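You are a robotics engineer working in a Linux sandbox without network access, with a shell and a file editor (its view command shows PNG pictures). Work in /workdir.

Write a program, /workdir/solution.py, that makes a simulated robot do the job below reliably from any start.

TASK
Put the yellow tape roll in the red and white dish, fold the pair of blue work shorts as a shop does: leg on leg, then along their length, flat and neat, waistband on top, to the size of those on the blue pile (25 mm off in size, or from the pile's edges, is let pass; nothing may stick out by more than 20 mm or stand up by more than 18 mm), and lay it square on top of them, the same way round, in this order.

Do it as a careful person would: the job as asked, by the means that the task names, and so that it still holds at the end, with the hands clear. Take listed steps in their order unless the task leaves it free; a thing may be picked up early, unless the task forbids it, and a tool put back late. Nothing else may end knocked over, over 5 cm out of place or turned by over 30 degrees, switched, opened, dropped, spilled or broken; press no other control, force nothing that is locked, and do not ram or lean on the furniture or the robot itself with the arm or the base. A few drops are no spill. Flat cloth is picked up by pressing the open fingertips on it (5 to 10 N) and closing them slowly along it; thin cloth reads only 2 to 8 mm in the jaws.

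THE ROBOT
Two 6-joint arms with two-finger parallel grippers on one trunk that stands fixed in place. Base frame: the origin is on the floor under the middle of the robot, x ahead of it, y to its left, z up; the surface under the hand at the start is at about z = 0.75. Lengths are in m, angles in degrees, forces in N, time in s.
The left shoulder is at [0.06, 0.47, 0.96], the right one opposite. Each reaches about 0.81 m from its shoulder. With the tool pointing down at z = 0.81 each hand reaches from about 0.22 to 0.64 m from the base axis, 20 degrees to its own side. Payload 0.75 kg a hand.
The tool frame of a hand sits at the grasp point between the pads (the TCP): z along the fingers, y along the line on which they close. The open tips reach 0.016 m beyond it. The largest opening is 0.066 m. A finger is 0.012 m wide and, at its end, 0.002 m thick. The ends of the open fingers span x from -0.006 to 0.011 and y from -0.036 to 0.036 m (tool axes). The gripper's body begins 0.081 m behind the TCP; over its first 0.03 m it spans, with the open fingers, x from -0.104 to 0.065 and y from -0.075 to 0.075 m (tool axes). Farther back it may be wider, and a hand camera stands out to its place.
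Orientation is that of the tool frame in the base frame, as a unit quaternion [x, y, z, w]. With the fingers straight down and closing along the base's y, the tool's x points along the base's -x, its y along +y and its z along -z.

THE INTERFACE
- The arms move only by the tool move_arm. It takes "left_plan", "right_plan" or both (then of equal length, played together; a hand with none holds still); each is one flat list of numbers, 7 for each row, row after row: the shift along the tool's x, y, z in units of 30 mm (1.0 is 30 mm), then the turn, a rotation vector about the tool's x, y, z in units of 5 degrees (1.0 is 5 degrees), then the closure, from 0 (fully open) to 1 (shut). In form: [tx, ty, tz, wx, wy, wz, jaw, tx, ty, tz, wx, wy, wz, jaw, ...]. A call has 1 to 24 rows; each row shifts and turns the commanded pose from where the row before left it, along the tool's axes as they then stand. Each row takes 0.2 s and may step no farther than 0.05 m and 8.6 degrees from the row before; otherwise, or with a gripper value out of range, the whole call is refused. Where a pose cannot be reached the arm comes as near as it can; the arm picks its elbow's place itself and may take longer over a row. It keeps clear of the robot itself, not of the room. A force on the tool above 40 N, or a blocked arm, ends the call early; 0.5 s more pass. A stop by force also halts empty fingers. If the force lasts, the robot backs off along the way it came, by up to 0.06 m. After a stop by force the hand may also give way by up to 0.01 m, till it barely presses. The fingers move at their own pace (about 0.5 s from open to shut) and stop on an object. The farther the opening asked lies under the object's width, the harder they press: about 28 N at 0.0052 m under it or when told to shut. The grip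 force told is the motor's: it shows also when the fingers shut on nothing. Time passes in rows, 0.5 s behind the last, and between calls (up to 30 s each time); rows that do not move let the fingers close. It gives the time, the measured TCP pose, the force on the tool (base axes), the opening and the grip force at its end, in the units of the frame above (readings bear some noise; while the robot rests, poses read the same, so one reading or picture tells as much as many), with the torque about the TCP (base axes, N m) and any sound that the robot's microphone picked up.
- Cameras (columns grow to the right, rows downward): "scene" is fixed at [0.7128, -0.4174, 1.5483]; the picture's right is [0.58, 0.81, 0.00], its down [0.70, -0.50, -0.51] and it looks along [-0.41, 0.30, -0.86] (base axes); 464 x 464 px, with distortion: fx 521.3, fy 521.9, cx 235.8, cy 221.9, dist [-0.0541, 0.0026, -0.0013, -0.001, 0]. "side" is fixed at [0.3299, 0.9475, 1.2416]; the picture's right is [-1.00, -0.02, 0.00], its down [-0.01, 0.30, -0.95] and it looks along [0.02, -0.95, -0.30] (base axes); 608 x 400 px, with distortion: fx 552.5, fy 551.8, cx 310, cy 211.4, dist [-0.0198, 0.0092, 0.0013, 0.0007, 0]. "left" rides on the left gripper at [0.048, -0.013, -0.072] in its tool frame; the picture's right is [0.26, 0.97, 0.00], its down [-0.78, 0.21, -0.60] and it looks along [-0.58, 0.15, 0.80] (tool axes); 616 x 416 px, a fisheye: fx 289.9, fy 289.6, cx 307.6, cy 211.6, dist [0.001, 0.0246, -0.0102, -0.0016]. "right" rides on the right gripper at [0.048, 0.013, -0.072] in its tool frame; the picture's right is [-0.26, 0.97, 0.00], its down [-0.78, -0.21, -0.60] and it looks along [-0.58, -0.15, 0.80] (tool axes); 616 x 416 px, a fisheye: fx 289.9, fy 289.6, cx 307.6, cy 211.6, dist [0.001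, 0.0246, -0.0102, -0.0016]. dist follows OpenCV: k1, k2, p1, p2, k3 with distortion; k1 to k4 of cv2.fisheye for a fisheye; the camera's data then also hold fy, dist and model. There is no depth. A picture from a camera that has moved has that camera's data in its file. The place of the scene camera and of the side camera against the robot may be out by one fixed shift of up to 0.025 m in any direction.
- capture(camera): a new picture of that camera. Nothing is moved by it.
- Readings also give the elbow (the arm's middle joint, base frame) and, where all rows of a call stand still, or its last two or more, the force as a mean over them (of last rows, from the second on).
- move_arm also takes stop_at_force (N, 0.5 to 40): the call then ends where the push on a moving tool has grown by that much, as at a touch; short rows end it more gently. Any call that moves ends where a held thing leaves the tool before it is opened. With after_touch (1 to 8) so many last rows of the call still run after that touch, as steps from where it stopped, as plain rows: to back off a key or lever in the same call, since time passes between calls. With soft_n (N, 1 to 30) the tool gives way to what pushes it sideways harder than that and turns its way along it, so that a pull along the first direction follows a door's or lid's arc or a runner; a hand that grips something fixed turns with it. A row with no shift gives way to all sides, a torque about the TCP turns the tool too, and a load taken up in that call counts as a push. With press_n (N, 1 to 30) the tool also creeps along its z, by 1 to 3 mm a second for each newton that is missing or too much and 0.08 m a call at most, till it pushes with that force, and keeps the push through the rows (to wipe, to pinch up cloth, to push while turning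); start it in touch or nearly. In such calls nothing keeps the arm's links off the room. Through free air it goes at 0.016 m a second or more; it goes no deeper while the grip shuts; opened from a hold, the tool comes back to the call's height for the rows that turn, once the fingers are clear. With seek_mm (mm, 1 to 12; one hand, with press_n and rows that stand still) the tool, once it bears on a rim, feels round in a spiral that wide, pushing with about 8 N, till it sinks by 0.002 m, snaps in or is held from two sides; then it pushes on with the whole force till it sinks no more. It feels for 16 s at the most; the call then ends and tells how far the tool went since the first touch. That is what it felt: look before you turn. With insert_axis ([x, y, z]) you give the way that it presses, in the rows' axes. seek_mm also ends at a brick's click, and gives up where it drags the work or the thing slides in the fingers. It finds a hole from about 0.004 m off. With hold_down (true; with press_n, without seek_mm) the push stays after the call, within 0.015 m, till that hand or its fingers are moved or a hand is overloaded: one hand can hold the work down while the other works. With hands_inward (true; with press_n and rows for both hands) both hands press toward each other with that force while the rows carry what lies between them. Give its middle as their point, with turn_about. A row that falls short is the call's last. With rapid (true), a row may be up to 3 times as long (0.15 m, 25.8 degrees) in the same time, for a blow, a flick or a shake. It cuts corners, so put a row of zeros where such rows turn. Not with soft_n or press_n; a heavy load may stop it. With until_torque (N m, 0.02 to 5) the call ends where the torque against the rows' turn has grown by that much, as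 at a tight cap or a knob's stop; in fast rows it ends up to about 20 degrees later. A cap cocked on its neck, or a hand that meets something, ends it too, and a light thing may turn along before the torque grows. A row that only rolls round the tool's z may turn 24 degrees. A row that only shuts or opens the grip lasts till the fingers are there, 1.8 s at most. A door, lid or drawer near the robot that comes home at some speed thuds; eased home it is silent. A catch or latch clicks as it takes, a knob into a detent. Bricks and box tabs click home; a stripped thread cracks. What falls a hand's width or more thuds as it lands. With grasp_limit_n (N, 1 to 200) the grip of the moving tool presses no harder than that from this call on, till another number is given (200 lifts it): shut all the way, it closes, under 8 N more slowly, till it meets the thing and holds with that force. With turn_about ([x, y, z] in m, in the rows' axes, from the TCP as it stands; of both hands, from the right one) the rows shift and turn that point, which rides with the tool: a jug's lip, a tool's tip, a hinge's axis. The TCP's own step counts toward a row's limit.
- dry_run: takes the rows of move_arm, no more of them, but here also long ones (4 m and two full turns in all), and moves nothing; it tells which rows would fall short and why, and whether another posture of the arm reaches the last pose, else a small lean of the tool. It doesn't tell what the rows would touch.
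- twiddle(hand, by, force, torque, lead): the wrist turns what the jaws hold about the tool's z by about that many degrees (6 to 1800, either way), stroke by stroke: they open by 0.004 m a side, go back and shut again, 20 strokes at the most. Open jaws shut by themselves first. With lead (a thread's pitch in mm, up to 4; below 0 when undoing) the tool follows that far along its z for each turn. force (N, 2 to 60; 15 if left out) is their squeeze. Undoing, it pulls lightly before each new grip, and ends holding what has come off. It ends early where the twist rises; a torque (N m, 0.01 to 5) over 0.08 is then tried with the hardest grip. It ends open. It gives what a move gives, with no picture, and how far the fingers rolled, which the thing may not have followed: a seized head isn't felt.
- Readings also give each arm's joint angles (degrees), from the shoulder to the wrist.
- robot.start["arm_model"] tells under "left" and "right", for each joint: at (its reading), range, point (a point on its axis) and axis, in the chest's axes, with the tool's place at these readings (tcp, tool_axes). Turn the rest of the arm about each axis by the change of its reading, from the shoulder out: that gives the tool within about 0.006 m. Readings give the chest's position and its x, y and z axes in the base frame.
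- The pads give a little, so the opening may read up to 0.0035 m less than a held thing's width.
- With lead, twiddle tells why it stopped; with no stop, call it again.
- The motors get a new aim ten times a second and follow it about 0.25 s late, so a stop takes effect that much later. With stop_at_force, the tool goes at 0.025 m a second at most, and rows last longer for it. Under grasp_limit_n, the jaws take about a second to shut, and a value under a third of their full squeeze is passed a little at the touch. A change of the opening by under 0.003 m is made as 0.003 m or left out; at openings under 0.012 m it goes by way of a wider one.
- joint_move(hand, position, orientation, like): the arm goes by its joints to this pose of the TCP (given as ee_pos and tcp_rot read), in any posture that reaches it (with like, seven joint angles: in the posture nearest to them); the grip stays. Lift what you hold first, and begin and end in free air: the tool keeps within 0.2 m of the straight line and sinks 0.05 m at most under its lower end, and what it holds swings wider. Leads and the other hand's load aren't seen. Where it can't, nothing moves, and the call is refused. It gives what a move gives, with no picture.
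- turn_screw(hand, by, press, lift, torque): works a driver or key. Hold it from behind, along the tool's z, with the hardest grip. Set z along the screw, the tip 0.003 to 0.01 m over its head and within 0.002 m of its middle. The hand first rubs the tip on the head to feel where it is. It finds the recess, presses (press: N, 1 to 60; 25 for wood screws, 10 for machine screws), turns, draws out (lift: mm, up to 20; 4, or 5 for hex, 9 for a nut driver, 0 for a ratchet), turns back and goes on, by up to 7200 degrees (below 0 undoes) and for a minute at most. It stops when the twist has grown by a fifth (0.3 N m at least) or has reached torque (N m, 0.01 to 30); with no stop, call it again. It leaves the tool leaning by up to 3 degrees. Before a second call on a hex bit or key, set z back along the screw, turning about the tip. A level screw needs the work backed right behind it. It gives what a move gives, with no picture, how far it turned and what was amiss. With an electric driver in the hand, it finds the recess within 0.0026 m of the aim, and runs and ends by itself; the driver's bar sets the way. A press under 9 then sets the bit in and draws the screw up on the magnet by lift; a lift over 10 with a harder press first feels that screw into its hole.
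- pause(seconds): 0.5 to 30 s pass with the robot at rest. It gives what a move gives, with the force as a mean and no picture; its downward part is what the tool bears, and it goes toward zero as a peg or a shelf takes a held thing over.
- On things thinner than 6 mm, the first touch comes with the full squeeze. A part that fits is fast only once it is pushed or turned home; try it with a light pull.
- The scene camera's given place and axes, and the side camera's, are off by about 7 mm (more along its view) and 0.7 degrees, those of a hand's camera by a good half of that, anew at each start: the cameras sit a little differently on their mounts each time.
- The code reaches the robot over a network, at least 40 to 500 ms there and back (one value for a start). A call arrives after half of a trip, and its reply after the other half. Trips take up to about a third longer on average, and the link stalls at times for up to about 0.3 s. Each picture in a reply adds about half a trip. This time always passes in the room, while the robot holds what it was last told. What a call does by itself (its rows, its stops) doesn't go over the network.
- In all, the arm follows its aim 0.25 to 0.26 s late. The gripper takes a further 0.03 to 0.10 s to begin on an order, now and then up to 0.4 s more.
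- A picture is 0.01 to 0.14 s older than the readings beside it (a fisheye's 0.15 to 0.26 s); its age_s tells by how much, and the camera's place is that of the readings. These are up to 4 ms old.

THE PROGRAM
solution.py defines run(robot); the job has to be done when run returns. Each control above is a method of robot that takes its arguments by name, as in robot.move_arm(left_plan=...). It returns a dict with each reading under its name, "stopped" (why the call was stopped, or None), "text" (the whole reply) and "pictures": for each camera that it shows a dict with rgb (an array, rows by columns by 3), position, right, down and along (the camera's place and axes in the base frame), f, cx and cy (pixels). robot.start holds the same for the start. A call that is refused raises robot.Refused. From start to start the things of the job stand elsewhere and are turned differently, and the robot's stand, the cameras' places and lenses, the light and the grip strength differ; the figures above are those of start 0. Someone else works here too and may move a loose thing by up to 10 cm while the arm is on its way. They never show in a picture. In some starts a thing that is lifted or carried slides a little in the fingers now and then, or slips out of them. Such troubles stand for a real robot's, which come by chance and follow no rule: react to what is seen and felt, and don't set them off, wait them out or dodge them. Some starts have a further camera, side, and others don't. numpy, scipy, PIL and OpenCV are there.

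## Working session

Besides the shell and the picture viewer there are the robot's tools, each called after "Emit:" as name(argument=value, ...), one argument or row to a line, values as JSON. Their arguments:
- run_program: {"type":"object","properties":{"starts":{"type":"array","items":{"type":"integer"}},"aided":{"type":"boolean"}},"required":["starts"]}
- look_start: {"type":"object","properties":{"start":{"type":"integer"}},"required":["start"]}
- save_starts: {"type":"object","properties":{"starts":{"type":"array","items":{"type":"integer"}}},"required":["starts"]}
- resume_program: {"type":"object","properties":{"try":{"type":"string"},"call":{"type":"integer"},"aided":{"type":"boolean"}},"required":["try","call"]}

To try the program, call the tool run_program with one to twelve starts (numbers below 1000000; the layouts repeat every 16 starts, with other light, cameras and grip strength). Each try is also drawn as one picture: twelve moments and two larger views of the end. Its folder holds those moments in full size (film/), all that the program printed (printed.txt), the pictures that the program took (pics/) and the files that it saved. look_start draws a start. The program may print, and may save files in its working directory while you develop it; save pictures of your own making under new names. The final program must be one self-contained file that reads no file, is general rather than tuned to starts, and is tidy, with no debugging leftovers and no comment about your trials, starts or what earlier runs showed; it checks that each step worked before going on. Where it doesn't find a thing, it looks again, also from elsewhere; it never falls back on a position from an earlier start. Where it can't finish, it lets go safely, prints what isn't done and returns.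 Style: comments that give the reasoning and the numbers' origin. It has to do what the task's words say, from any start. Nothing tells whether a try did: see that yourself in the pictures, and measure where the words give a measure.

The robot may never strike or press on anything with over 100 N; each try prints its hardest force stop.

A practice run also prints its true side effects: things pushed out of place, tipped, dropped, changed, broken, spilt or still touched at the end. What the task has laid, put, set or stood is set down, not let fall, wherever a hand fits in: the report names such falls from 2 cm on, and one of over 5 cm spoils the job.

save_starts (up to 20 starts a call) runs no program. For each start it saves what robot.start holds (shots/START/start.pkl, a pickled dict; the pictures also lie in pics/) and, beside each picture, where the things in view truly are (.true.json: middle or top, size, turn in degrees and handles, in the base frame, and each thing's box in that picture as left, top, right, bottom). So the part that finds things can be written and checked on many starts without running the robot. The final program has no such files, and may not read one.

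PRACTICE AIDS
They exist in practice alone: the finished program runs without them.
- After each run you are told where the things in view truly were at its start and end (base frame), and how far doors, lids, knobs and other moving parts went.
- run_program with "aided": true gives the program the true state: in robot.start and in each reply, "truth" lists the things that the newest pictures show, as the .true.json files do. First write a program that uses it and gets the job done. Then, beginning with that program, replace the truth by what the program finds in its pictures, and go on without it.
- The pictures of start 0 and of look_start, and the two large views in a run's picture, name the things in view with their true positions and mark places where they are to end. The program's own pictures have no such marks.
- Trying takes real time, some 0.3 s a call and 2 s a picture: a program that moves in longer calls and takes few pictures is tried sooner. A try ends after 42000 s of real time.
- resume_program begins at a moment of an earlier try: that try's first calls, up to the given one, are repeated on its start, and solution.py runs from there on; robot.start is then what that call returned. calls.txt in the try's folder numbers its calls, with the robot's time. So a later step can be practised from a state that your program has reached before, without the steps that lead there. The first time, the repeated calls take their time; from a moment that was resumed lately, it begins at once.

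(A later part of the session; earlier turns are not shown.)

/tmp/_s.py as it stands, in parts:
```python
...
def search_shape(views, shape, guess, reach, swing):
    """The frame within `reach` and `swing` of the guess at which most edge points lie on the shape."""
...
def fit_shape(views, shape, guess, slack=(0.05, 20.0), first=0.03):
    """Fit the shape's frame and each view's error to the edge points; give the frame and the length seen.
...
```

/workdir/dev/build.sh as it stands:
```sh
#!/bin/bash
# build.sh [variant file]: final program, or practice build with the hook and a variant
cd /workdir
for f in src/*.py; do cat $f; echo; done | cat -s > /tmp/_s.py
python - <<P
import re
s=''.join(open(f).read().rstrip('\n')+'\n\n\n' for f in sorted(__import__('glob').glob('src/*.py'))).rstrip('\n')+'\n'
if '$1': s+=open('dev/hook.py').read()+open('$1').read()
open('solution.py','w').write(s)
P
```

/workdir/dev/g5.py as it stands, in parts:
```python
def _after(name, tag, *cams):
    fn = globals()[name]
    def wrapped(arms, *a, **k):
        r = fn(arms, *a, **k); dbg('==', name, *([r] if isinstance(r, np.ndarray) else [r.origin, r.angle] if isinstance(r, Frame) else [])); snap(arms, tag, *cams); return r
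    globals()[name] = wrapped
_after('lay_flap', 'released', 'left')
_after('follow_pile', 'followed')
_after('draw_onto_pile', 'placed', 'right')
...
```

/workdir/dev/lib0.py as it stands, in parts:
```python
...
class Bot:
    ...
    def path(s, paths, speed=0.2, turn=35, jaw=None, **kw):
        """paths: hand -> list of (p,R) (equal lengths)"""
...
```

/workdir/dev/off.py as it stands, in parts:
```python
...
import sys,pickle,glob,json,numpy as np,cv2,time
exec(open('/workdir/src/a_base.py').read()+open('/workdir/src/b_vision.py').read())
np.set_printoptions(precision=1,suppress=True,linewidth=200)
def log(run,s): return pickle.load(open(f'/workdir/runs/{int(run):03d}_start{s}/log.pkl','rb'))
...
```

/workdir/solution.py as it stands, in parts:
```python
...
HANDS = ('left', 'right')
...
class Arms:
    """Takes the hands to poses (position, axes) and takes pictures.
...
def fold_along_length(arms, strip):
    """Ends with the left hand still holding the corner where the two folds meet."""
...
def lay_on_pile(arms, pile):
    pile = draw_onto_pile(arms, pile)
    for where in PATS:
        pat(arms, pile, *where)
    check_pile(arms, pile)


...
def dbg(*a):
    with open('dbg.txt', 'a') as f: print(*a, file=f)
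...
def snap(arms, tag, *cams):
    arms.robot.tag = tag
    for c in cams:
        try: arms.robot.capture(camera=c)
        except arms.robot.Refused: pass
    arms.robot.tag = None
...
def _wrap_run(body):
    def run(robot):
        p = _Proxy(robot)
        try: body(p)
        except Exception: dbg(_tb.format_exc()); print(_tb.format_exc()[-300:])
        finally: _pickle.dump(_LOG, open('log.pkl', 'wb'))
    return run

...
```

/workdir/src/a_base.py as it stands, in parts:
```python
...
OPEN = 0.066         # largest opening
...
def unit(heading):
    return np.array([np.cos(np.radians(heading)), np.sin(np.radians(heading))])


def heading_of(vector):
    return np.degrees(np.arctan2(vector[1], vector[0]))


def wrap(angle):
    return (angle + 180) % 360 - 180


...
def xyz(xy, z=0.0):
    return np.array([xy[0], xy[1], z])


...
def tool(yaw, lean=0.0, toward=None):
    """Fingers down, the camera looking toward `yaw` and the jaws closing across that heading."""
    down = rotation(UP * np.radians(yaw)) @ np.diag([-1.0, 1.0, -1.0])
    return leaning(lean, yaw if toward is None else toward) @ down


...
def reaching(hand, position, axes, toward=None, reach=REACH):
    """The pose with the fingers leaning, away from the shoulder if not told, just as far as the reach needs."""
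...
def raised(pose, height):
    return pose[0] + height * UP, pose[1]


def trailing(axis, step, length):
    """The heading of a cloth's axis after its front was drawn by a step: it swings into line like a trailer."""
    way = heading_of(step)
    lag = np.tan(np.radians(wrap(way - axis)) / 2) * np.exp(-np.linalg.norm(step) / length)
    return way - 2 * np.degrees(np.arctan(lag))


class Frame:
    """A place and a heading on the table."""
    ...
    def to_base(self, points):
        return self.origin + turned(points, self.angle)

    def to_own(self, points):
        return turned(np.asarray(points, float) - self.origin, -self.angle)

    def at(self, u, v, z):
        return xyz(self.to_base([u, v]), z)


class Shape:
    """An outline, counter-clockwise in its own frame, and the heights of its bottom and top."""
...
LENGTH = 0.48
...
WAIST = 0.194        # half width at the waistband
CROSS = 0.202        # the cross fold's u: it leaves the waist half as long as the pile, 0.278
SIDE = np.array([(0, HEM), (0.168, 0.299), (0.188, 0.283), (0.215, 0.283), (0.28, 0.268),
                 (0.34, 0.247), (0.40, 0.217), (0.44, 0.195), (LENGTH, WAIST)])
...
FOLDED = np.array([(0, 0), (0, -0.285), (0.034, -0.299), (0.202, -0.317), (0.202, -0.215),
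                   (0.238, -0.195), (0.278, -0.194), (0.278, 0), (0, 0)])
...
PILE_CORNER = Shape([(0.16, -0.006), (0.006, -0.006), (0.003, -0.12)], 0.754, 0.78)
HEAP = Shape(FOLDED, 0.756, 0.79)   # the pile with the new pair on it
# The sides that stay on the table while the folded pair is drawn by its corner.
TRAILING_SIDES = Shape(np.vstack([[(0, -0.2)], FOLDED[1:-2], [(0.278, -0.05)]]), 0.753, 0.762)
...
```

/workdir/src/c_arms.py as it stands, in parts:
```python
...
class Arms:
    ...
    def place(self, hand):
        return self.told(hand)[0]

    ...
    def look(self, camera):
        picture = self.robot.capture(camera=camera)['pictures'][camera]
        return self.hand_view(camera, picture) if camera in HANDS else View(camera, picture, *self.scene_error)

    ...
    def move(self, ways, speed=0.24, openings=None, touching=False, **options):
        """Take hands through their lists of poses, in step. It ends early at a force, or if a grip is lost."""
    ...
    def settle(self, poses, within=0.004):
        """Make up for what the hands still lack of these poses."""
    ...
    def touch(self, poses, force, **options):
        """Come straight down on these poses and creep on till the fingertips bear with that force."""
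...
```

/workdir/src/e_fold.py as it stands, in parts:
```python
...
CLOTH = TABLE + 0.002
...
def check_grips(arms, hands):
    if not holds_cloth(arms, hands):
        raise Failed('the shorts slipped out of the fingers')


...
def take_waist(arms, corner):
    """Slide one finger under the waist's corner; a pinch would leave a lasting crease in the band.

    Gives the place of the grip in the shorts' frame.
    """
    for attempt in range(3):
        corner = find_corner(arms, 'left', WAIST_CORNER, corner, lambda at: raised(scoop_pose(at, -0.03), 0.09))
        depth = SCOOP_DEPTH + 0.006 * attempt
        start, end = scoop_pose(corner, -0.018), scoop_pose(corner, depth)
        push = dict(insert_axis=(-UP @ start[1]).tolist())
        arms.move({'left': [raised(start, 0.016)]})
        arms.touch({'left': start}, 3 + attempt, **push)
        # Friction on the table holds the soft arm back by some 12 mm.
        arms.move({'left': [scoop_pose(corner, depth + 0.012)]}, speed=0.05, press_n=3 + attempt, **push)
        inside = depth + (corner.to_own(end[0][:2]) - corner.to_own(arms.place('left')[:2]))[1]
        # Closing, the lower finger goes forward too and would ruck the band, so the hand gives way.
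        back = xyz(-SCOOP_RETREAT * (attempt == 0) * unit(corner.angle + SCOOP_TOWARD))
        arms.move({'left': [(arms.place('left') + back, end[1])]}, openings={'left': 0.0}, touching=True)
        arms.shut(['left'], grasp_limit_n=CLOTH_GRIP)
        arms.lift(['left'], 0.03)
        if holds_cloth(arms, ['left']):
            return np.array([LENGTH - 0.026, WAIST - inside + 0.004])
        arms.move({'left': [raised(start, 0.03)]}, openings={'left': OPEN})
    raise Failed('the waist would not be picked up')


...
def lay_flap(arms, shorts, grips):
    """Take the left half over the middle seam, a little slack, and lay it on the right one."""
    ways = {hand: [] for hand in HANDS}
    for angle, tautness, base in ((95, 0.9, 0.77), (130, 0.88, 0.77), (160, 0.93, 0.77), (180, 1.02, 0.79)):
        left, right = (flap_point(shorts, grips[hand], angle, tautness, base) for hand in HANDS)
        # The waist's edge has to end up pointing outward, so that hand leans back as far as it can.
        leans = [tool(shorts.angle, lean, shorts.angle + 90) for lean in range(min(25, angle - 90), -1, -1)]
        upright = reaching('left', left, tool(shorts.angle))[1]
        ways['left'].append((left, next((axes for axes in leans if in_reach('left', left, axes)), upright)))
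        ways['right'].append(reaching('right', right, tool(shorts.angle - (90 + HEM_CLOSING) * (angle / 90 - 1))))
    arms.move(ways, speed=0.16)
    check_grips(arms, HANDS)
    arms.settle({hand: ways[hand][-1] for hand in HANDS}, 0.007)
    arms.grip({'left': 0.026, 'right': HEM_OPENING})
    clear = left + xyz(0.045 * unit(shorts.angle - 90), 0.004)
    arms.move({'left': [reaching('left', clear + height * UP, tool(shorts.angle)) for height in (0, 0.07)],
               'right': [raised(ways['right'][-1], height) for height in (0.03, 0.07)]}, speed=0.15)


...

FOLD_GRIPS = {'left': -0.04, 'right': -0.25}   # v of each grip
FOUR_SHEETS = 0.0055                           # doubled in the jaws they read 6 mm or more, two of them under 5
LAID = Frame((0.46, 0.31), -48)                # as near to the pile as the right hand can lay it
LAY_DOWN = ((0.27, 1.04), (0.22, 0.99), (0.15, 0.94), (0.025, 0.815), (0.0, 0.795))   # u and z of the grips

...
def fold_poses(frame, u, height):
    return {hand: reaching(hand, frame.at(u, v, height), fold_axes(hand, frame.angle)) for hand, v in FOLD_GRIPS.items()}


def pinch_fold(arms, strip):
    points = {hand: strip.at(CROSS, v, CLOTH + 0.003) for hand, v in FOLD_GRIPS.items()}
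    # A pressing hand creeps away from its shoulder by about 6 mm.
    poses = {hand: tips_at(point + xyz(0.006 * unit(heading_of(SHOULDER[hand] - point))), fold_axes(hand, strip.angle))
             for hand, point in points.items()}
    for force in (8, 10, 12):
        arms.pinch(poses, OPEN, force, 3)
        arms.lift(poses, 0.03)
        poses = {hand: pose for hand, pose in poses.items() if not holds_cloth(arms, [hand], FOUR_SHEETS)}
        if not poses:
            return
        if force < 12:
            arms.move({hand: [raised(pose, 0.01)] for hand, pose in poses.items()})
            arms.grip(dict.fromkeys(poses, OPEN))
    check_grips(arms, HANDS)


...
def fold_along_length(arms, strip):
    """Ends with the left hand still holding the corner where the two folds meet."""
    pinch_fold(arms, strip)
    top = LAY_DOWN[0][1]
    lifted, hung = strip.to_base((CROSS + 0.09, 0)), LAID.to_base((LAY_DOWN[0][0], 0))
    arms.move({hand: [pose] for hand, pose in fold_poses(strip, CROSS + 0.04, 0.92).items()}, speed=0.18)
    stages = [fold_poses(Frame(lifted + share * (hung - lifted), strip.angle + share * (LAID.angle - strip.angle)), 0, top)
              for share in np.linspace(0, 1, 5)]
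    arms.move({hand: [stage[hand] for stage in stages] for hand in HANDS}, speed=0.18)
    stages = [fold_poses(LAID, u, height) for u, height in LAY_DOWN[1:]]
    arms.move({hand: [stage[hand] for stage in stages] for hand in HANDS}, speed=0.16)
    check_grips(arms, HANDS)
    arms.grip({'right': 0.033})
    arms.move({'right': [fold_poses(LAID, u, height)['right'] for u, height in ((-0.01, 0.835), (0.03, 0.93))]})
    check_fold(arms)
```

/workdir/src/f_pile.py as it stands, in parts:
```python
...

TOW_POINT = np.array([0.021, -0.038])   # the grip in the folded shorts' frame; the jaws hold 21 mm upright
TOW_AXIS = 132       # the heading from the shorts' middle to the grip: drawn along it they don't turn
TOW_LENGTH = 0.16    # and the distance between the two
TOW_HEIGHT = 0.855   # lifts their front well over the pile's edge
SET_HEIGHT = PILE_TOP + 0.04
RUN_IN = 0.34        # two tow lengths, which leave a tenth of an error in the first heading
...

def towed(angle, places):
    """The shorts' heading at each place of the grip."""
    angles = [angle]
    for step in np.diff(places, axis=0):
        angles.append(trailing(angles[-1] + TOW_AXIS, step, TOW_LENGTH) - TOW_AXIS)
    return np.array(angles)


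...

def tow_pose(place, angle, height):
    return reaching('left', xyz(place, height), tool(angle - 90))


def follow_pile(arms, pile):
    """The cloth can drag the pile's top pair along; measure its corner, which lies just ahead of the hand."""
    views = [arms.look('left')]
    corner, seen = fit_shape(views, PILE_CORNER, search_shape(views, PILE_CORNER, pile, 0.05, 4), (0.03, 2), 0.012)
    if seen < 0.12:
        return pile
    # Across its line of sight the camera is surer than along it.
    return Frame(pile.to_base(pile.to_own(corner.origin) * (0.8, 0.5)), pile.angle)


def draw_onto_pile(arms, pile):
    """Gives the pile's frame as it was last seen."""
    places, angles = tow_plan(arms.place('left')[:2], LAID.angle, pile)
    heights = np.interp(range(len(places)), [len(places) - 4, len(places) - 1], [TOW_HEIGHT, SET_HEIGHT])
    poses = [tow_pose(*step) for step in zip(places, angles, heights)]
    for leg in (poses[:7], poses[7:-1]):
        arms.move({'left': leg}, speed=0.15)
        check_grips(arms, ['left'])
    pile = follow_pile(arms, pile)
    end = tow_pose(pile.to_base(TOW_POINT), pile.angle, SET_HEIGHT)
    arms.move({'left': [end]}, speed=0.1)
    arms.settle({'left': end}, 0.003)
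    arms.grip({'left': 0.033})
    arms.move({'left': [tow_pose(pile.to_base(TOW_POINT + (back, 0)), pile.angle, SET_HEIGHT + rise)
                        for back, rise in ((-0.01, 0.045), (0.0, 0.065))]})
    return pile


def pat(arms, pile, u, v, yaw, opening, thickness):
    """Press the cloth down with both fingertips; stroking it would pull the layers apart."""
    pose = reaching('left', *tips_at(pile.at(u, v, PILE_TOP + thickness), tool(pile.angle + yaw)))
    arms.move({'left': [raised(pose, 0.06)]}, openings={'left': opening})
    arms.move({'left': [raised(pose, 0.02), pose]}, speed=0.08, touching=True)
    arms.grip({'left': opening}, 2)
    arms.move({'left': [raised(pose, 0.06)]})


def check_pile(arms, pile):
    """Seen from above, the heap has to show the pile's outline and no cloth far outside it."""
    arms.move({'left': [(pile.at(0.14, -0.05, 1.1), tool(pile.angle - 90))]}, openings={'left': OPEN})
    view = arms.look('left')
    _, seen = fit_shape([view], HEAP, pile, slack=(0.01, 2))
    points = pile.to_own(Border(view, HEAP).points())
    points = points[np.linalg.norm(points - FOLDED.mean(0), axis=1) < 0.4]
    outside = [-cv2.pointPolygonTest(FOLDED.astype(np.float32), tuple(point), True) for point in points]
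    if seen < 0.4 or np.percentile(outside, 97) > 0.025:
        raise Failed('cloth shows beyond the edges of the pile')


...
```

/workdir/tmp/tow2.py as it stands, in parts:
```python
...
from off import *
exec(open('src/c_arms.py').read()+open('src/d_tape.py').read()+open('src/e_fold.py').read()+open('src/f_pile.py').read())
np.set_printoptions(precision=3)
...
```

```bash
cd /workdir; cp -r src tmp/src_019; python - <<'P'
def sub(p,a,b):
    s=open(p).read(); assert s.count(a)==1,(p,a,s.count(a)); open(p,'w').write(s.replace(a,b))
A='src/a_base.py';E='src/e_fold.py';F='src/f_pile.py'
sub(A,"""CROSS = 0.202        # the cross fold's u: it leaves the waist half as long as the pile, 0.278
""","")
sub(A,"""HEAP = Shape(FOLDED, 0.756, 0.79)   # the pile with the new pair on it
""","""HEAP = Shape(FOLDED, 0.756, 0.8)   # the pile with the new pair on it
SEAM = Shape([(0.25, 0), (0.07, 0)], 0.756, 0.764)   # without the end that the left hand lifts
""")
sub(E,"return np.array([LENGTH - 0.026, WAIST - inside + 0.004])","return np.array([LENGTH - 0.02, WAIST - inside + 0.004])")
sub(E,"(180, 1.02, 0.79)","(180, 1.01, 0.79)")
sub(E,"""FOLD_GRIPS = {'left': -0.04, 'right': -0.25}   # v of each grip
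FOUR_SHEETS = 0.0055                           # doubled in the jaws they read 6 mm or more, two of them under 5
LAID = Frame((0.46, 0.31), -48)                # as near to the pile as the right hand can lay it
""","""# The grips' u and v. A fold at u = 0.202 leaves the waist half as long as the pile. Its bend takes up
# 3 mm more, and the end that is let go first rolls on by another 9 mm.
FOLD_GRIPS = {'left': (0.205, -0.04), 'right': (0.214, -0.25)}
FOUR_SHEETS = 0.0055              # doubled in the jaws they read 6 mm or more, two of them under 5
LAID = Frame((0.46, 0.31), -48)   # as near to the pile as the right hand can lay it
""")
sub(E,"for hand, v in FOLD_GRIPS.items()}\n\n\ndef pinch_fold","for hand, (_, v) in FOLD_GRIPS.items()}\n\n\ndef pinch_fold")
sub(E,"{hand: strip.at(CROSS, v, CLOTH + 0.003) for hand, v in FOLD_GRIPS.items()}","{hand: strip.at(*grip, CLOTH + 0.003) for hand, grip in FOLD_GRIPS.items()}")
sub(E,"""        if force < 12:
            arms.move({hand: [raised(pose, 0.01)] for hand, pose in poses.items()})
            arms.grip(dict.fromkeys(poses, OPEN))
""","""        if force < 12:   # spread the top sheet again, or the next pinch would gather it twice over
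            arms.touch(poses, force)
            arms.grip(dict.fromkeys(poses, OPEN), 3, press_n=force)
""")
sub(E,"""    lifted, hung = strip.to_base((CROSS + 0.09, 0)), LAID.to_base((LAY_DOWN[0][0], 0))
    arms.move({hand: [pose] for hand, pose in fold_poses(strip, CROSS + 0.04, 0.92).items()}, speed=0.18)
""","""    lifted, hung = strip.to_base((0.29, 0)), LAID.to_base((LAY_DOWN[0][0], 0))
    arms.move({hand: [pose] for hand, pose in fold_poses(strip, 0.245, 0.92).items()}, speed=0.18)
""")
s=open(F).read()
a=s.index("TOW_POINT = ");b=s.index("TOW_HEIGHT =")
s=s[:a]+"""MIDDLE = np.array([0.131, -0.155])   # of the folded shorts' weight, in their frame
HELD_UPRIGHT = 0.021                 # the cloth in the jaws, and so the grip's u when it lies flat
"""+s[b:]
a=s.index("def towed");b=s.index("def pat(")
s=s[:a]+'''def tow_pose(place, angle, height):
    return reaching('left', xyz(place, height), tool(angle - 90))


def find_grip(arms):
    """The left hand's grip in the folded shorts' frame; pinching shifts the seam by up to 20 mm."""
    arms.move({'left': [tow_pose(arms.place('left'), LAID.angle, 0.8)]}, speed=0.1)
    seam, seen = fit_shape([arms.look('left')], SEAM, LAID, slack=(0.03, 8), first=0.04)
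    meant = FOLD_GRIPS['left'][1]
    # Lifted, the seam stands 9 mm nearer to the grip; the far side of the shorts shares only part of a shift.
    shift = seam.to_own(arms.place('left')[:2])[1] - 0.009 - meant if seen > 0.08 else 0.0
    return np.array([HELD_UPRIGHT, meant + 0.75 * np.clip(shift, -0.03, 0.03)])


def tow_plan(start, grip, pile):
    """Places of the grip, and the shorts' headings there, on a way that ends square on the pile.

    It has two straight legs. On the long last one the shorts swing into line whatever went before.
    """
    axis, length = heading_of(grip - MIDDLE), np.linalg.norm(grip - MIDDLE)

    def headings(places):
        angles = [LAID.angle]
        for step in np.diff(places, axis=0):
            angles.append(trailing(angles[-1] + axis, step, length) - axis)
        return angles

    end = pile.to_base(grip)
    bends = [end - RUN_IN * unit(pile.angle + axis + lag) for lag in np.arange(0, 35, 0.25)]
    bend = min(bends, key=lambda bend: abs(wrap(headings([start, bend, end])[-1] - pile.angle)))
    places = np.vstack([np.linspace(start, bend, 7)[:-1], np.linspace(bend, end, 15)])
    return places, headings(places)


def follow_pile(arms, pile):
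    """The cloth can drag the pile's top pair along with it; its corner lies just ahead of the hand."""
    views = [arms.look('left')]
    corner, seen = fit_shape(views, PILE_CORNER, search_shape(views, PILE_CORNER, pile, 0.05, 4), (0.03, 2), 0.012)
    # The camera is sure of u to 5 mm, and of v much less so.
    dragged = -pile.to_own(corner.origin)[0]
    if seen < 0.12 or dragged < 0.012:
        return pile
    return Frame(pile.to_base(dragged * np.array([-0.7, 0.45])), pile.angle)


def draw_onto_pile(arms, pile):
    """Gives the pile's frame as it was last seen."""
    grip = find_grip(arms)
    places, angles = tow_plan(arms.place('left')[:2], grip, pile)
    heights = np.interp(range(len(places)), [len(places) - 4, len(places) - 1], [TOW_HEIGHT, SET_HEIGHT])
    poses = [tow_pose(*step) for step in zip(places, angles, heights)]
    for leg in (poses[:7], poses[7:-1]):
        arms.move({'left': leg}, speed=0.15)
        check_grips(arms, ['left'])
    pile = follow_pile(arms, pile)
    end = tow_pose(pile.to_base(grip), pile.angle, SET_HEIGHT)
    arms.move({'left': [end]}, speed=0.1)
    arms.settle({'left': end}, 0.003)
    arms.grip({'left': 0.033})
    arms.move({'left': [tow_pose(pile.to_base(grip + (back, 0)), pile.angle, SET_HEIGHT + rise)
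                        for back, rise in ((-0.01, 0.045), (0.0, 0.065))]})
    return pile


'''+s[b:]
s=s.replace("np.percentile(outside, 97) > 0.025:","np.percentile(outside, 97) > 0.03:   # 25 mm, and 5 for the measuring")
open(F,'w').write(s)
P
grep -n "CROSS\|TOW_" src/*.py; python -c "
import numpy as np
d=np.array([0.021,-0.04])-[0.131,-0.155];print(np.degrees(np.arctan2(d[1],d[0])),np.linalg.norm(d))"; cat dev/g3.py | head -30; grep -n "fit PILE \|fit STRIP\|mounts" runs/019_start51/dbg.txt | cut -c1-400
```

```text
src/f_pile.py:7:TOW_HEIGHT = 0.855   # lifts their front well over the pile's edge
src/f_pile.py:65:    heights = np.interp(range(len(places)), [len(places) - 4, len(places) - 1], [TOW_HEIGHT, SET_HEIGHT])
133.7269699799433 0.15913830462839548

def _after(name, tag, *cams):
    fn = globals()[name]
    def wrapped(arms, *a, **k):
        r = fn(arms, *a, **k); dbg('==', name, *([r] if isinstance(r, np.ndarray) else [])); snap(arms, tag, *cams); return r
    globals()[name] = wrapped
_after('take_waist', 'scooped', 'left')
_after('lay_flap', 'released', 'left')
_after('fold_along_length', 'fold2', 'scene')
_after('draw_onto_pile', 'placed', 'right')
def watch_tow(arms): snap(arms, 'tow', 'right', 'left')
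def _press(arms, place, angle, height, opening, tag):
    pose = tips_at(xyz(place, height), tool(angle))
    pose = reaching('left', *pose)
    arms.move({'left': [raised(arms.pose('left'), 0.0), raised(pose, 0.06)]}, openings={'left': opening})
    arms.move({'left': [raised(pose, 0.025), pose]}, speed=0.1, touching=True)
    arms.grip({'left': opening}, 4)
    arms.move({'left': [raised(pose, 0.06)]})
    snap(arms, tag, 'right')
def _body(robot):
    global SCOOP_LEAN, SCOOP_DEPTH, SCOOP_RETREAT, TWO_STAGE
    arms = Arms(robot); k = _layout()
    SCOOP_LEAN, SCOOP_DEPTH, SCOOP_RETREAT = ((52, 0.024, 0.014), (54, 0.03, 0.024), (52, 0.02, 0.0))[k % 3]
    TWO_STAGE = k % 2 == 0
    dbg('variant', k, SCOOP_LEAN, SCOOP_DEPTH, SCOOP_RETREAT, TWO_STAGE)
    survey(arms, PILE_VIEW[0], np.array([0.38, -0.36, 1.1]))
    find_pile(arms)
    put_tape_in_dish(arms)
    shorts = survey(arms, np.array([0.40, 0.22, 1.1]), np.array([0.40, -0.22, 1.1]))
    dbg('mounts', {h: np.round(np.array(m) * 1000, 1).tolist() for h, m in arms.mounts.items()})
114:    fit PILE guess [0.261 0.646] 6.0 -> [0.258 0.667] 2.0 seen 0.80 left w=[2.4 1.6 0.7] dp=[ 0. -0.  1.]
120:    fit STRIP guess [ 0.11  -0.078] 50.6 -> [ 0.114 -0.081] 51.8 seen 1.40 left w=[ 4.  -0.1 -0.3] dp=[-1.  3.  2.] right w=[-5.5 -3.2  1. ] dp=[ 0. -3.  1.] scene w=[-0.5  0.3 -0.4] dp=[ -1. -14.   9.]
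217:mounts {'left': [[-2.3, -1.0, -0.9], [-2.7, -2.2, -0.6], [-1.0, -2.4, -1.0]], 'right': [[-3.1, 1.9, 1.2], [-2.5, 1.3, 0.9], [-3.7, 2.0, -0.1]]}
```

```bash
cd /workdir; python - <<'P'
import sys; sys.path.insert(0,'dev')
from off import *
L=log(19,51)
g=lambda t:[e for e in L if e[0].startswith(t)][-1][1]
tw=lambda e:"(np.array(%s),np.array(%s),np.array(%s))"%(list(e['state'][e0+'_ee_pos']),np.round(e['twist'][0],5).tolist(),np.round(e['twist'][1],5).tolist())
e0='left'; l=[tw(g('cap left find_strip')),tw(g('cap left follow_pile'))]; e0='right'; r=[tw(g('cap right find_strip'))]
sc=g('cap scene check_fold')['twist']
open('dev/g6.py','w').write(open('dev/g5.py').read().split('_run = run')[0]+'''
_after('pinch_fold', 'pinched', 'scene')
_after('find_grip', 'grip')
_pinch = Arms.pinch; _first = [True]
def _skip(self, *a):
    if _first[0]: return
    snap(self, 'spread', 'right', 'scene'); _pinch(self, *a)
_lift = Arms.lift
def _skip_lift(self, *a):
    if _first[0]: _first[0] = False; return
    _lift(self, *a)
Arms.pinch = _skip; Arms.lift = _skip_lift
def _body(robot):
    robot.start = dict(robot.start, pictures={})
    arms = Arms(robot)
    arms.twists = {'left': [%s], 'right': [%s]}
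    arms.scene_error = (np.array(%s), np.array(%s))
    arms.mounts = {'left': [np.array([-2.3, -2.2, -0.9]) / 1000] * 3, 'right': [np.array([-3.1, 1.9, 0.9]) / 1000] * 3}
    arms.opening = dict.fromkeys(HANDS, 0.0)
    dbg('mounts', {h: np.round(np.array(m) * 1000, 1).tolist() for h, m in arms.mounts.items()})
    FOLD_GRIPS.update(left=(0.202, -0.04), right=(0.202, -0.25))
    fold_along_length(arms, Frame((0.114, -0.081), 51.8))
    lay_on_pile(arms, Frame((0.258, 0.667), 2.0))
run = _wrap_run(_body)
'''%(','.join(l),','.join(r),np.round(sc[0],5).tolist(),np.round(sc[1],5).tolist()))
P
dev/build.sh dev/g6.py; python -c "import ast;ast.parse(open('solution.py').read())"
```

```text
(no output)
```

Emit:
resume_program(
  try="runs/019_start51",
  call=97,
  aided=true,
)

```text
start 51: the program ran to its end; ended at 234 s after 73 calls; force stops 0; side effects: none; picture: runs/020_start51/film.png
truly, at the start (base frame, m): yellow tape roll middle [0.533, -0.314, 0.759], turned -88.0 degrees; pocket dish top [0.308, -0.374, 0.758], turned -96.0 degrees; pair of blue work shorts middle [0.461, 0.02, 0.753], its own corners (two of the hem, then the upper outer ends) [[0.223, 0.337, 0.756], [0.223, -0.297, 0.756], [0.703, -0.178, 0.757], [0.702, 0.214, 0.761]], the middle of its top edge [0.703, 0.02, 0.752], 100% lying open; red and white dish middle [0.308, -0.374, 0.767], turned -96.0 degrees
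truly, at the end (base frame, m): yellow tape roll middle [0.301, -0.376, 0.767], turned -82.0 degrees; pair of blue work shorts middle [0.381, 0.529, 0.79], its own corners (two of the hem, then the upper outer ends) [[0.431, 0.349, 0.777], [0.46, 0.363, 0.785], [0.556, 0.498, 0.783], [0.532, 0.471, 0.789]], the middle of its top edge [0.529, 0.665, 0.796], 33% lying open; folded pair of blue work shorts middle [0.393, 0.514, 0.774], turned -87.0 degrees; folded pair of blue work shorts middle [0.39, 0.506, 0.758], turned -90.0 degrees; red and white dish middle [0.308, -0.374, 0.767], turned -96.0 degrees
```

```bash
cd /workdir; grep -v "approach\|pat:" runs/020_start51/dbg.txt | sed -E 's/t=[0-9.]+\([0-9]+\) //' | cut -c1-190 | head -64
```

```text
mounts {'left': [[-2.3, -2.2, -0.9], [-2.3, -2.2, -0.9], [-2.3, -2.2, -0.9]], 'right': [[-3.1, 1.9, 0.9], [-3.1, 1.9, 0.9], [-3.1, 1.9, 0.9]]}
  1 touch:655 settle R n=1 p=[ 0.436 -0.076  0.801] d=[ 5  5 14] F=[15 14 -4] w=0.0034 g=20  
  2 touch:655 settle R n=1 p=[ 0.433 -0.08   0.792] d=[2 2 4] F=[12 12 -3] w=0.0034 g=20  
  3 touch:656 move R n=2 p=[ 0.435 -0.077  0.781] d=[ 3  4 10] F=[ 7  7 13] w=0.0034 g=20  
  4 touch:659 grip R n=4 p=[ 0.435 -0.077  0.781] d=[3 4 9] F=[ 6  6 14] w=0.0034 g=20 press_n=8 
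  5 touch:659 grip R n=4 p=[ 0.435 -0.077  0.781] d=[3 4 0] F=[ 3  4 12] w=0.0034 g=21 press_n=8 
  6 touch:659 grip R n=4 p=[ 0.435 -0.077  0.781] d=[3 4 0] F=[ 2  4 12] w=0.0034 g=21 press_n=8 
  7 touch:659 grip R n=4 p=[ 0.435 -0.077  0.781] d=[3 4 0] F=[ 2  3 12] w=0.0034 g=20 press_n=8 
  8 touch:659 grip R n=4 p=[ 0.435 -0.077  0.781] d=[3 4 0] F=[ 2  3 12] w=0.0034 g=21 press_n=8 
  9 pinch_fold:1022 grip R n=3 p=[ 0.437 -0.076  0.783] d=[5 5 2] F=[ 4  6 12] w=0.0650 g=0 press_n=8 
 10 cap right spread corners [[0.346, -0.241, 0.781], [0.349, -0.261, 0.753], [0.54, 0.19, 0.755], [0.539, 0.165, 0.767]] top 0.811 neck [0.386, 0.278, 0.775] ext [[0.54, 0.19, 0.755], [0.38
 11 cap scene spread corners [[0.346, -0.241, 0.781], [0.349, -0.261, 0.753], [0.54, 0.19, 0.755], [0.539, 0.165, 0.767]] top 0.811 neck [0.386, 0.278, 0.775] ext [[0.54, 0.19, 0.755], [0.38
 13 touch:655 settle R n=1 p=[ 0.433 -0.081  0.79 ] d=[2 0 3] F=[4 2 1] w=0.0660 g=0  
 14 touch:656 move R n=2 p=[ 0.436 -0.08   0.782] d=[ 4  2 11] F=[ 8  4 21] w=0.0660 g=0  
 15 touch:659 grip R n=4 p=[ 0.435 -0.08   0.782] d=[ 4  1 11] F=[ 9  8 14] w=0.0660 g=0 press_n=10 
 16 touch:659 grip R n=4 p=[ 0.435 -0.08   0.782] d=[4 1 0] F=[ 9  8 15] w=0.0658 g=0 press_n=10 
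 17 touch:659 grip R n=4 p=[ 0.435 -0.08   0.783] d=[4 1 0] F=[ 4  4 13] w=0.0658 g=0 press_n=10 
 18 touch:659 grip R n=4 p=[ 0.435 -0.08   0.783] d=[4 1 0] F=[ 5  4 13] w=0.0658 g=0 press_n=10 
 19 touch:659 grip R n=4 p=[ 0.435 -0.08   0.783] d=[4 1 0] F=[ 4  3 14] w=0.0658 g=0 press_n=10 
 20 pinch:672 shut R n=3 p=[ 0.434 -0.08   0.781] d=[ 3  1 -1] F=[-6 -5 12] w=0.0077 g=19 press_n=10 
 21 pinch:673 shut R n=1 p=[ 0.434 -0.08   0.781] d=[3 1 0] F=[-6 -5 13] w=0.0077 g=19 grasp_limit_n=24 
 22 lift:676 move R n=3 p=[ 0.433 -0.082  0.807] d=[-2 -2 -4] F=[-2 -2 -7] w=0.0076 g=19  
== pinch_fold
 23 cap scene pinched corners [[0.363, -0.23, 0.782], [0.367, -0.252, 0.753], [0.542, 0.177, 0.755], [0.541, 0.149, 0.766]] top 0.815 neck [0.393, 0.268, 0.777] ext [[0.542, 0.177, 0.755], [
 24 fold_along_length:1040 move L n=4 p=[0.294 0.084 0.927] d=[-3 -3  7] F=[-2  1 -6] w=0.0066 g=22  
 24 fold_along_length:1040 move R n=4 p=[ 0.463 -0.043  0.935] d=[ 1  0 15] F=[-12 -11  -5] w=0.0076 g=18  
 25 fold_along_length:1043 move L n=21 p=[0.608 0.079 1.04 ] d=[-3 -3  0] F=[-12   6  -3] w=0.0061 g=30  
 25 fold_along_length:1043 move R n=21 p=[ 0.452 -0.061  1.035] d=[-3 -3 -5] F=[-13 -13  -7] w=0.0070 g=19  
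 26 fold_along_length:1045 move L n=14 p=[0.436 0.274 0.799] d=[ 6 -9  4] F=[11 -5 -4] w=0.0062 g=20  
 26 fold_along_length:1045 move R n=14 p=[0.284 0.143 0.795] d=[10  0  0] F=[ -3 -10   3] w=0.0070 g=19  
 27 fold_along_length:1047 grip R n=1 p=[0.281 0.144 0.793] d=[ 2  1 -2] F=[ -4 -14   2] w=0.0329 g=0  
 28 fold_along_length:1048 move R n=5 p=[0.291 0.125 0.922] d=[-3  4 -8] F=[ 5 14 -2] w=0.0329 g=0  
 29 check_fold:1028 move R n=7 p=[ 0.417 -0.101  1.054] d=[-3 -1  4] F=[-5 -4 -7] w=0.0659 g=0  
 30 cap right check_fold:1029 corners [[0.324, 0.065, 0.751], [0.331, -0.007, 0.751], [0.502, -0.011, 0.754], [0.469, -0.013, 0.766]] top 0.805 neck [0.617, 0.11, 0.776] ext [[0.623, 0.116, 
 31 cap scene check_fold:1029 corners [[0.324, 0.065, 0.751], [0.331, -0.007, 0.751], [0.502, -0.011, 0.754], [0.469, -0.013, 0.766]] top 0.805 neck [0.617, 0.11, 0.776] ext [[0.623, 0.116, 
    fit TRAILING_SIDES guess [0.474 0.317] -59.2 -> [0.466 0.318] -57.7 seen 0.56 right w=[-4.9 -3.3  1.1] dp=[0. 0. 0.] scene w=[-0.5  0.2 -0.5] dp=[ -3. -14.   7.]
 32 find_grip:1073 move L n=2 p=[0.438 0.273 0.801] d=[ 2 -2  1] F=[11 -5 -4] w=0.0062 g=20  
 33 cap left find_grip:1074 corners [[0.324, 0.065, 0.751], [0.331, -0.007, 0.751], [0.502, -0.011, 0.754], [0.469, -0.013, 0.766]] top 0.808 neck [0.619, 0.109, 0.773] ext [[0.625, 0.115, 0
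    fit SEAM guess [0.46 0.31] -48.0 -> [0.45 0.3 ] -44.0 seen 0.10 left w=[3.3 0.6 0.3] dp=[ 0.  0. -0.]
== find_grip [ 0.021 -0.037]
 34 draw_onto_pile:1119 move L n=14 p=[0.564 0.447 0.847] d=[-5 -4 -8] F=[-15  -1  -1] w=0.0062 g=21  
 35 draw_onto_pile:1119 move L n=14 p=[0.31  0.615 0.832] d=[10 -2 -1] F=[ 8  3 -4] w=0.0061 g=20  
 36 cap left follow_pile:1103 corners [[0.443, 0.345, 0.757], [0.466, 0.345, 0.765], [0.569, 0.472, 0.757], [0.551, 0.447, 0.783]] top 0.839 neck [0.56, 0.638, 0.8] ext [[0.466, 0.345, 0.765
    fit PILE_CORNER guess [0.247 0.676] 3.0 -> [0.248 0.672] 4.2 seen 0.21 left w=[ 3.1  1.  -0.2] dp=[-0.  0. -0.]
== follow_pile [0.258 0.667] 2.0
 37 draw_onto_pile:1123 move L n=2 p=[0.284 0.63  0.822] d=[4 0 0] F=[ 9  4 -2] w=0.0062 g=21  
 38 draw_onto_pile:1124 settle L n=1 p=[0.281 0.631 0.822] d=[1 1 0] F=[10  4 -2] w=0.0062 g=20  
 39 draw_onto_pile:1125 grip L n=1 p=[0.278 0.632 0.821] d=[-2  1 -1] F=[7 5 1] w=0.0332 g=0  
 40 draw_onto_pile:1126 move L n=2 p=[0.272 0.63  0.88 ] d=[-8  0 -7] F=[ 0  0 -7] w=0.0332 g=0  
== draw_onto_pile [0.258 0.667] 2.0
 41 cap right placed corners [[0.431, 0.349, 0.777], [0.46, 0.363, 0.785], [0.556, 0.498, 0.784], [0.532, 0.473, 0.794]] top 0.814 neck [0.53, 0.665, 0.808] ext [[0.46, 0.363, 0.785], [0.532
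== pat
 46 cap right pat corners [[0.431, 0.349, 0.777], [0.46, 0.363, 0.785], [0.556, 0.498, 0.784], [0.532, 0.473, 0.794]] top 0.809 neck [0.53, 0.665, 0.808] ext [[0.46, 0.363, 0.785], [0.532, 0
== pat
 51 cap right pat corners [[0.431, 0.349, 0.777], [0.46, 0.363, 0.785], [0.556, 0.498, 0.784], [0.532, 0.473, 0.794]] top 0.809 neck [0.53, 0.665, 0.808] ext [[0.46, 0.363, 0.785], [0.532, 0
== pat
 56 cap right pat corners [[0.431, 0.349, 0.777], [0.46, 0.363, 0.785], [0.556, 0.498, 0.784], [0.532, 0.473, 0.794]] top 0.809 neck [0.53, 0.665, 0.808] ext [[0.46, 0.363, 0.785], [0.532, 0
== pat
 61 cap right pat corners [[0.431, 0.349, 0.777], [0.46, 0.363, 0.785], [0.556, 0.498, 0.784], [0.532, 0.472, 0.794]] top 0.809 neck [0.53, 0.664, 0.808] ext [[0.46, 0.363, 0.785], [0.533, 0
== pat
 66 cap right pat corners [[0.431, 0.349, 0.777], [0.46, 0.363, 0.785], [0.556, 0.498, 0.783], [0.532, 0.471, 0.79]] top 0.809 neck [0.531, 0.664, 0.808] ext [[0.46, 0.363, 0.785], [0.533, 0
== pat
 71 cap right pat corners [[0.431, 0.349, 0.777], [0.46, 0.363, 0.785], [0.556, 0.498, 0.783], [0.532, 0.471, 0.789]] top 0.805 neck [0.529, 0.665, 0.796] ext [[0.46, 0.363, 0.785], [0.532, 
 72 check_pile:1142 move L n=11 p=[0.399 0.623 1.103] d=[0 1 3] F=[-1  0 -6] w=0.0660 g=0  
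```

```bash
cd /workdir; sed -i "s/^_after('follow_pile', 'followed')/_after('follow_pile', 'followed')\n_after('find_grip', 'grip')/" dev/g5.py; dev/build.sh dev/g5.py; timeout 550 python dev/mock.py 0 9 14 2>&1 | grep -v "hands starts" | tail
```

```text
Not done: laying them square on the pile. Reason: cloth shows beyond the edges of the pile.
0 176s; Not done: laying them square on the pile. Reason: cloth shows beyond the edges of the pile.
9 178s; Not done: laying them square on the pile. Reason: cloth shows beyond the edges of the pile.
14 178s; 
draw_onto_pile:1119 left roll starts [9] e.g. 168
```

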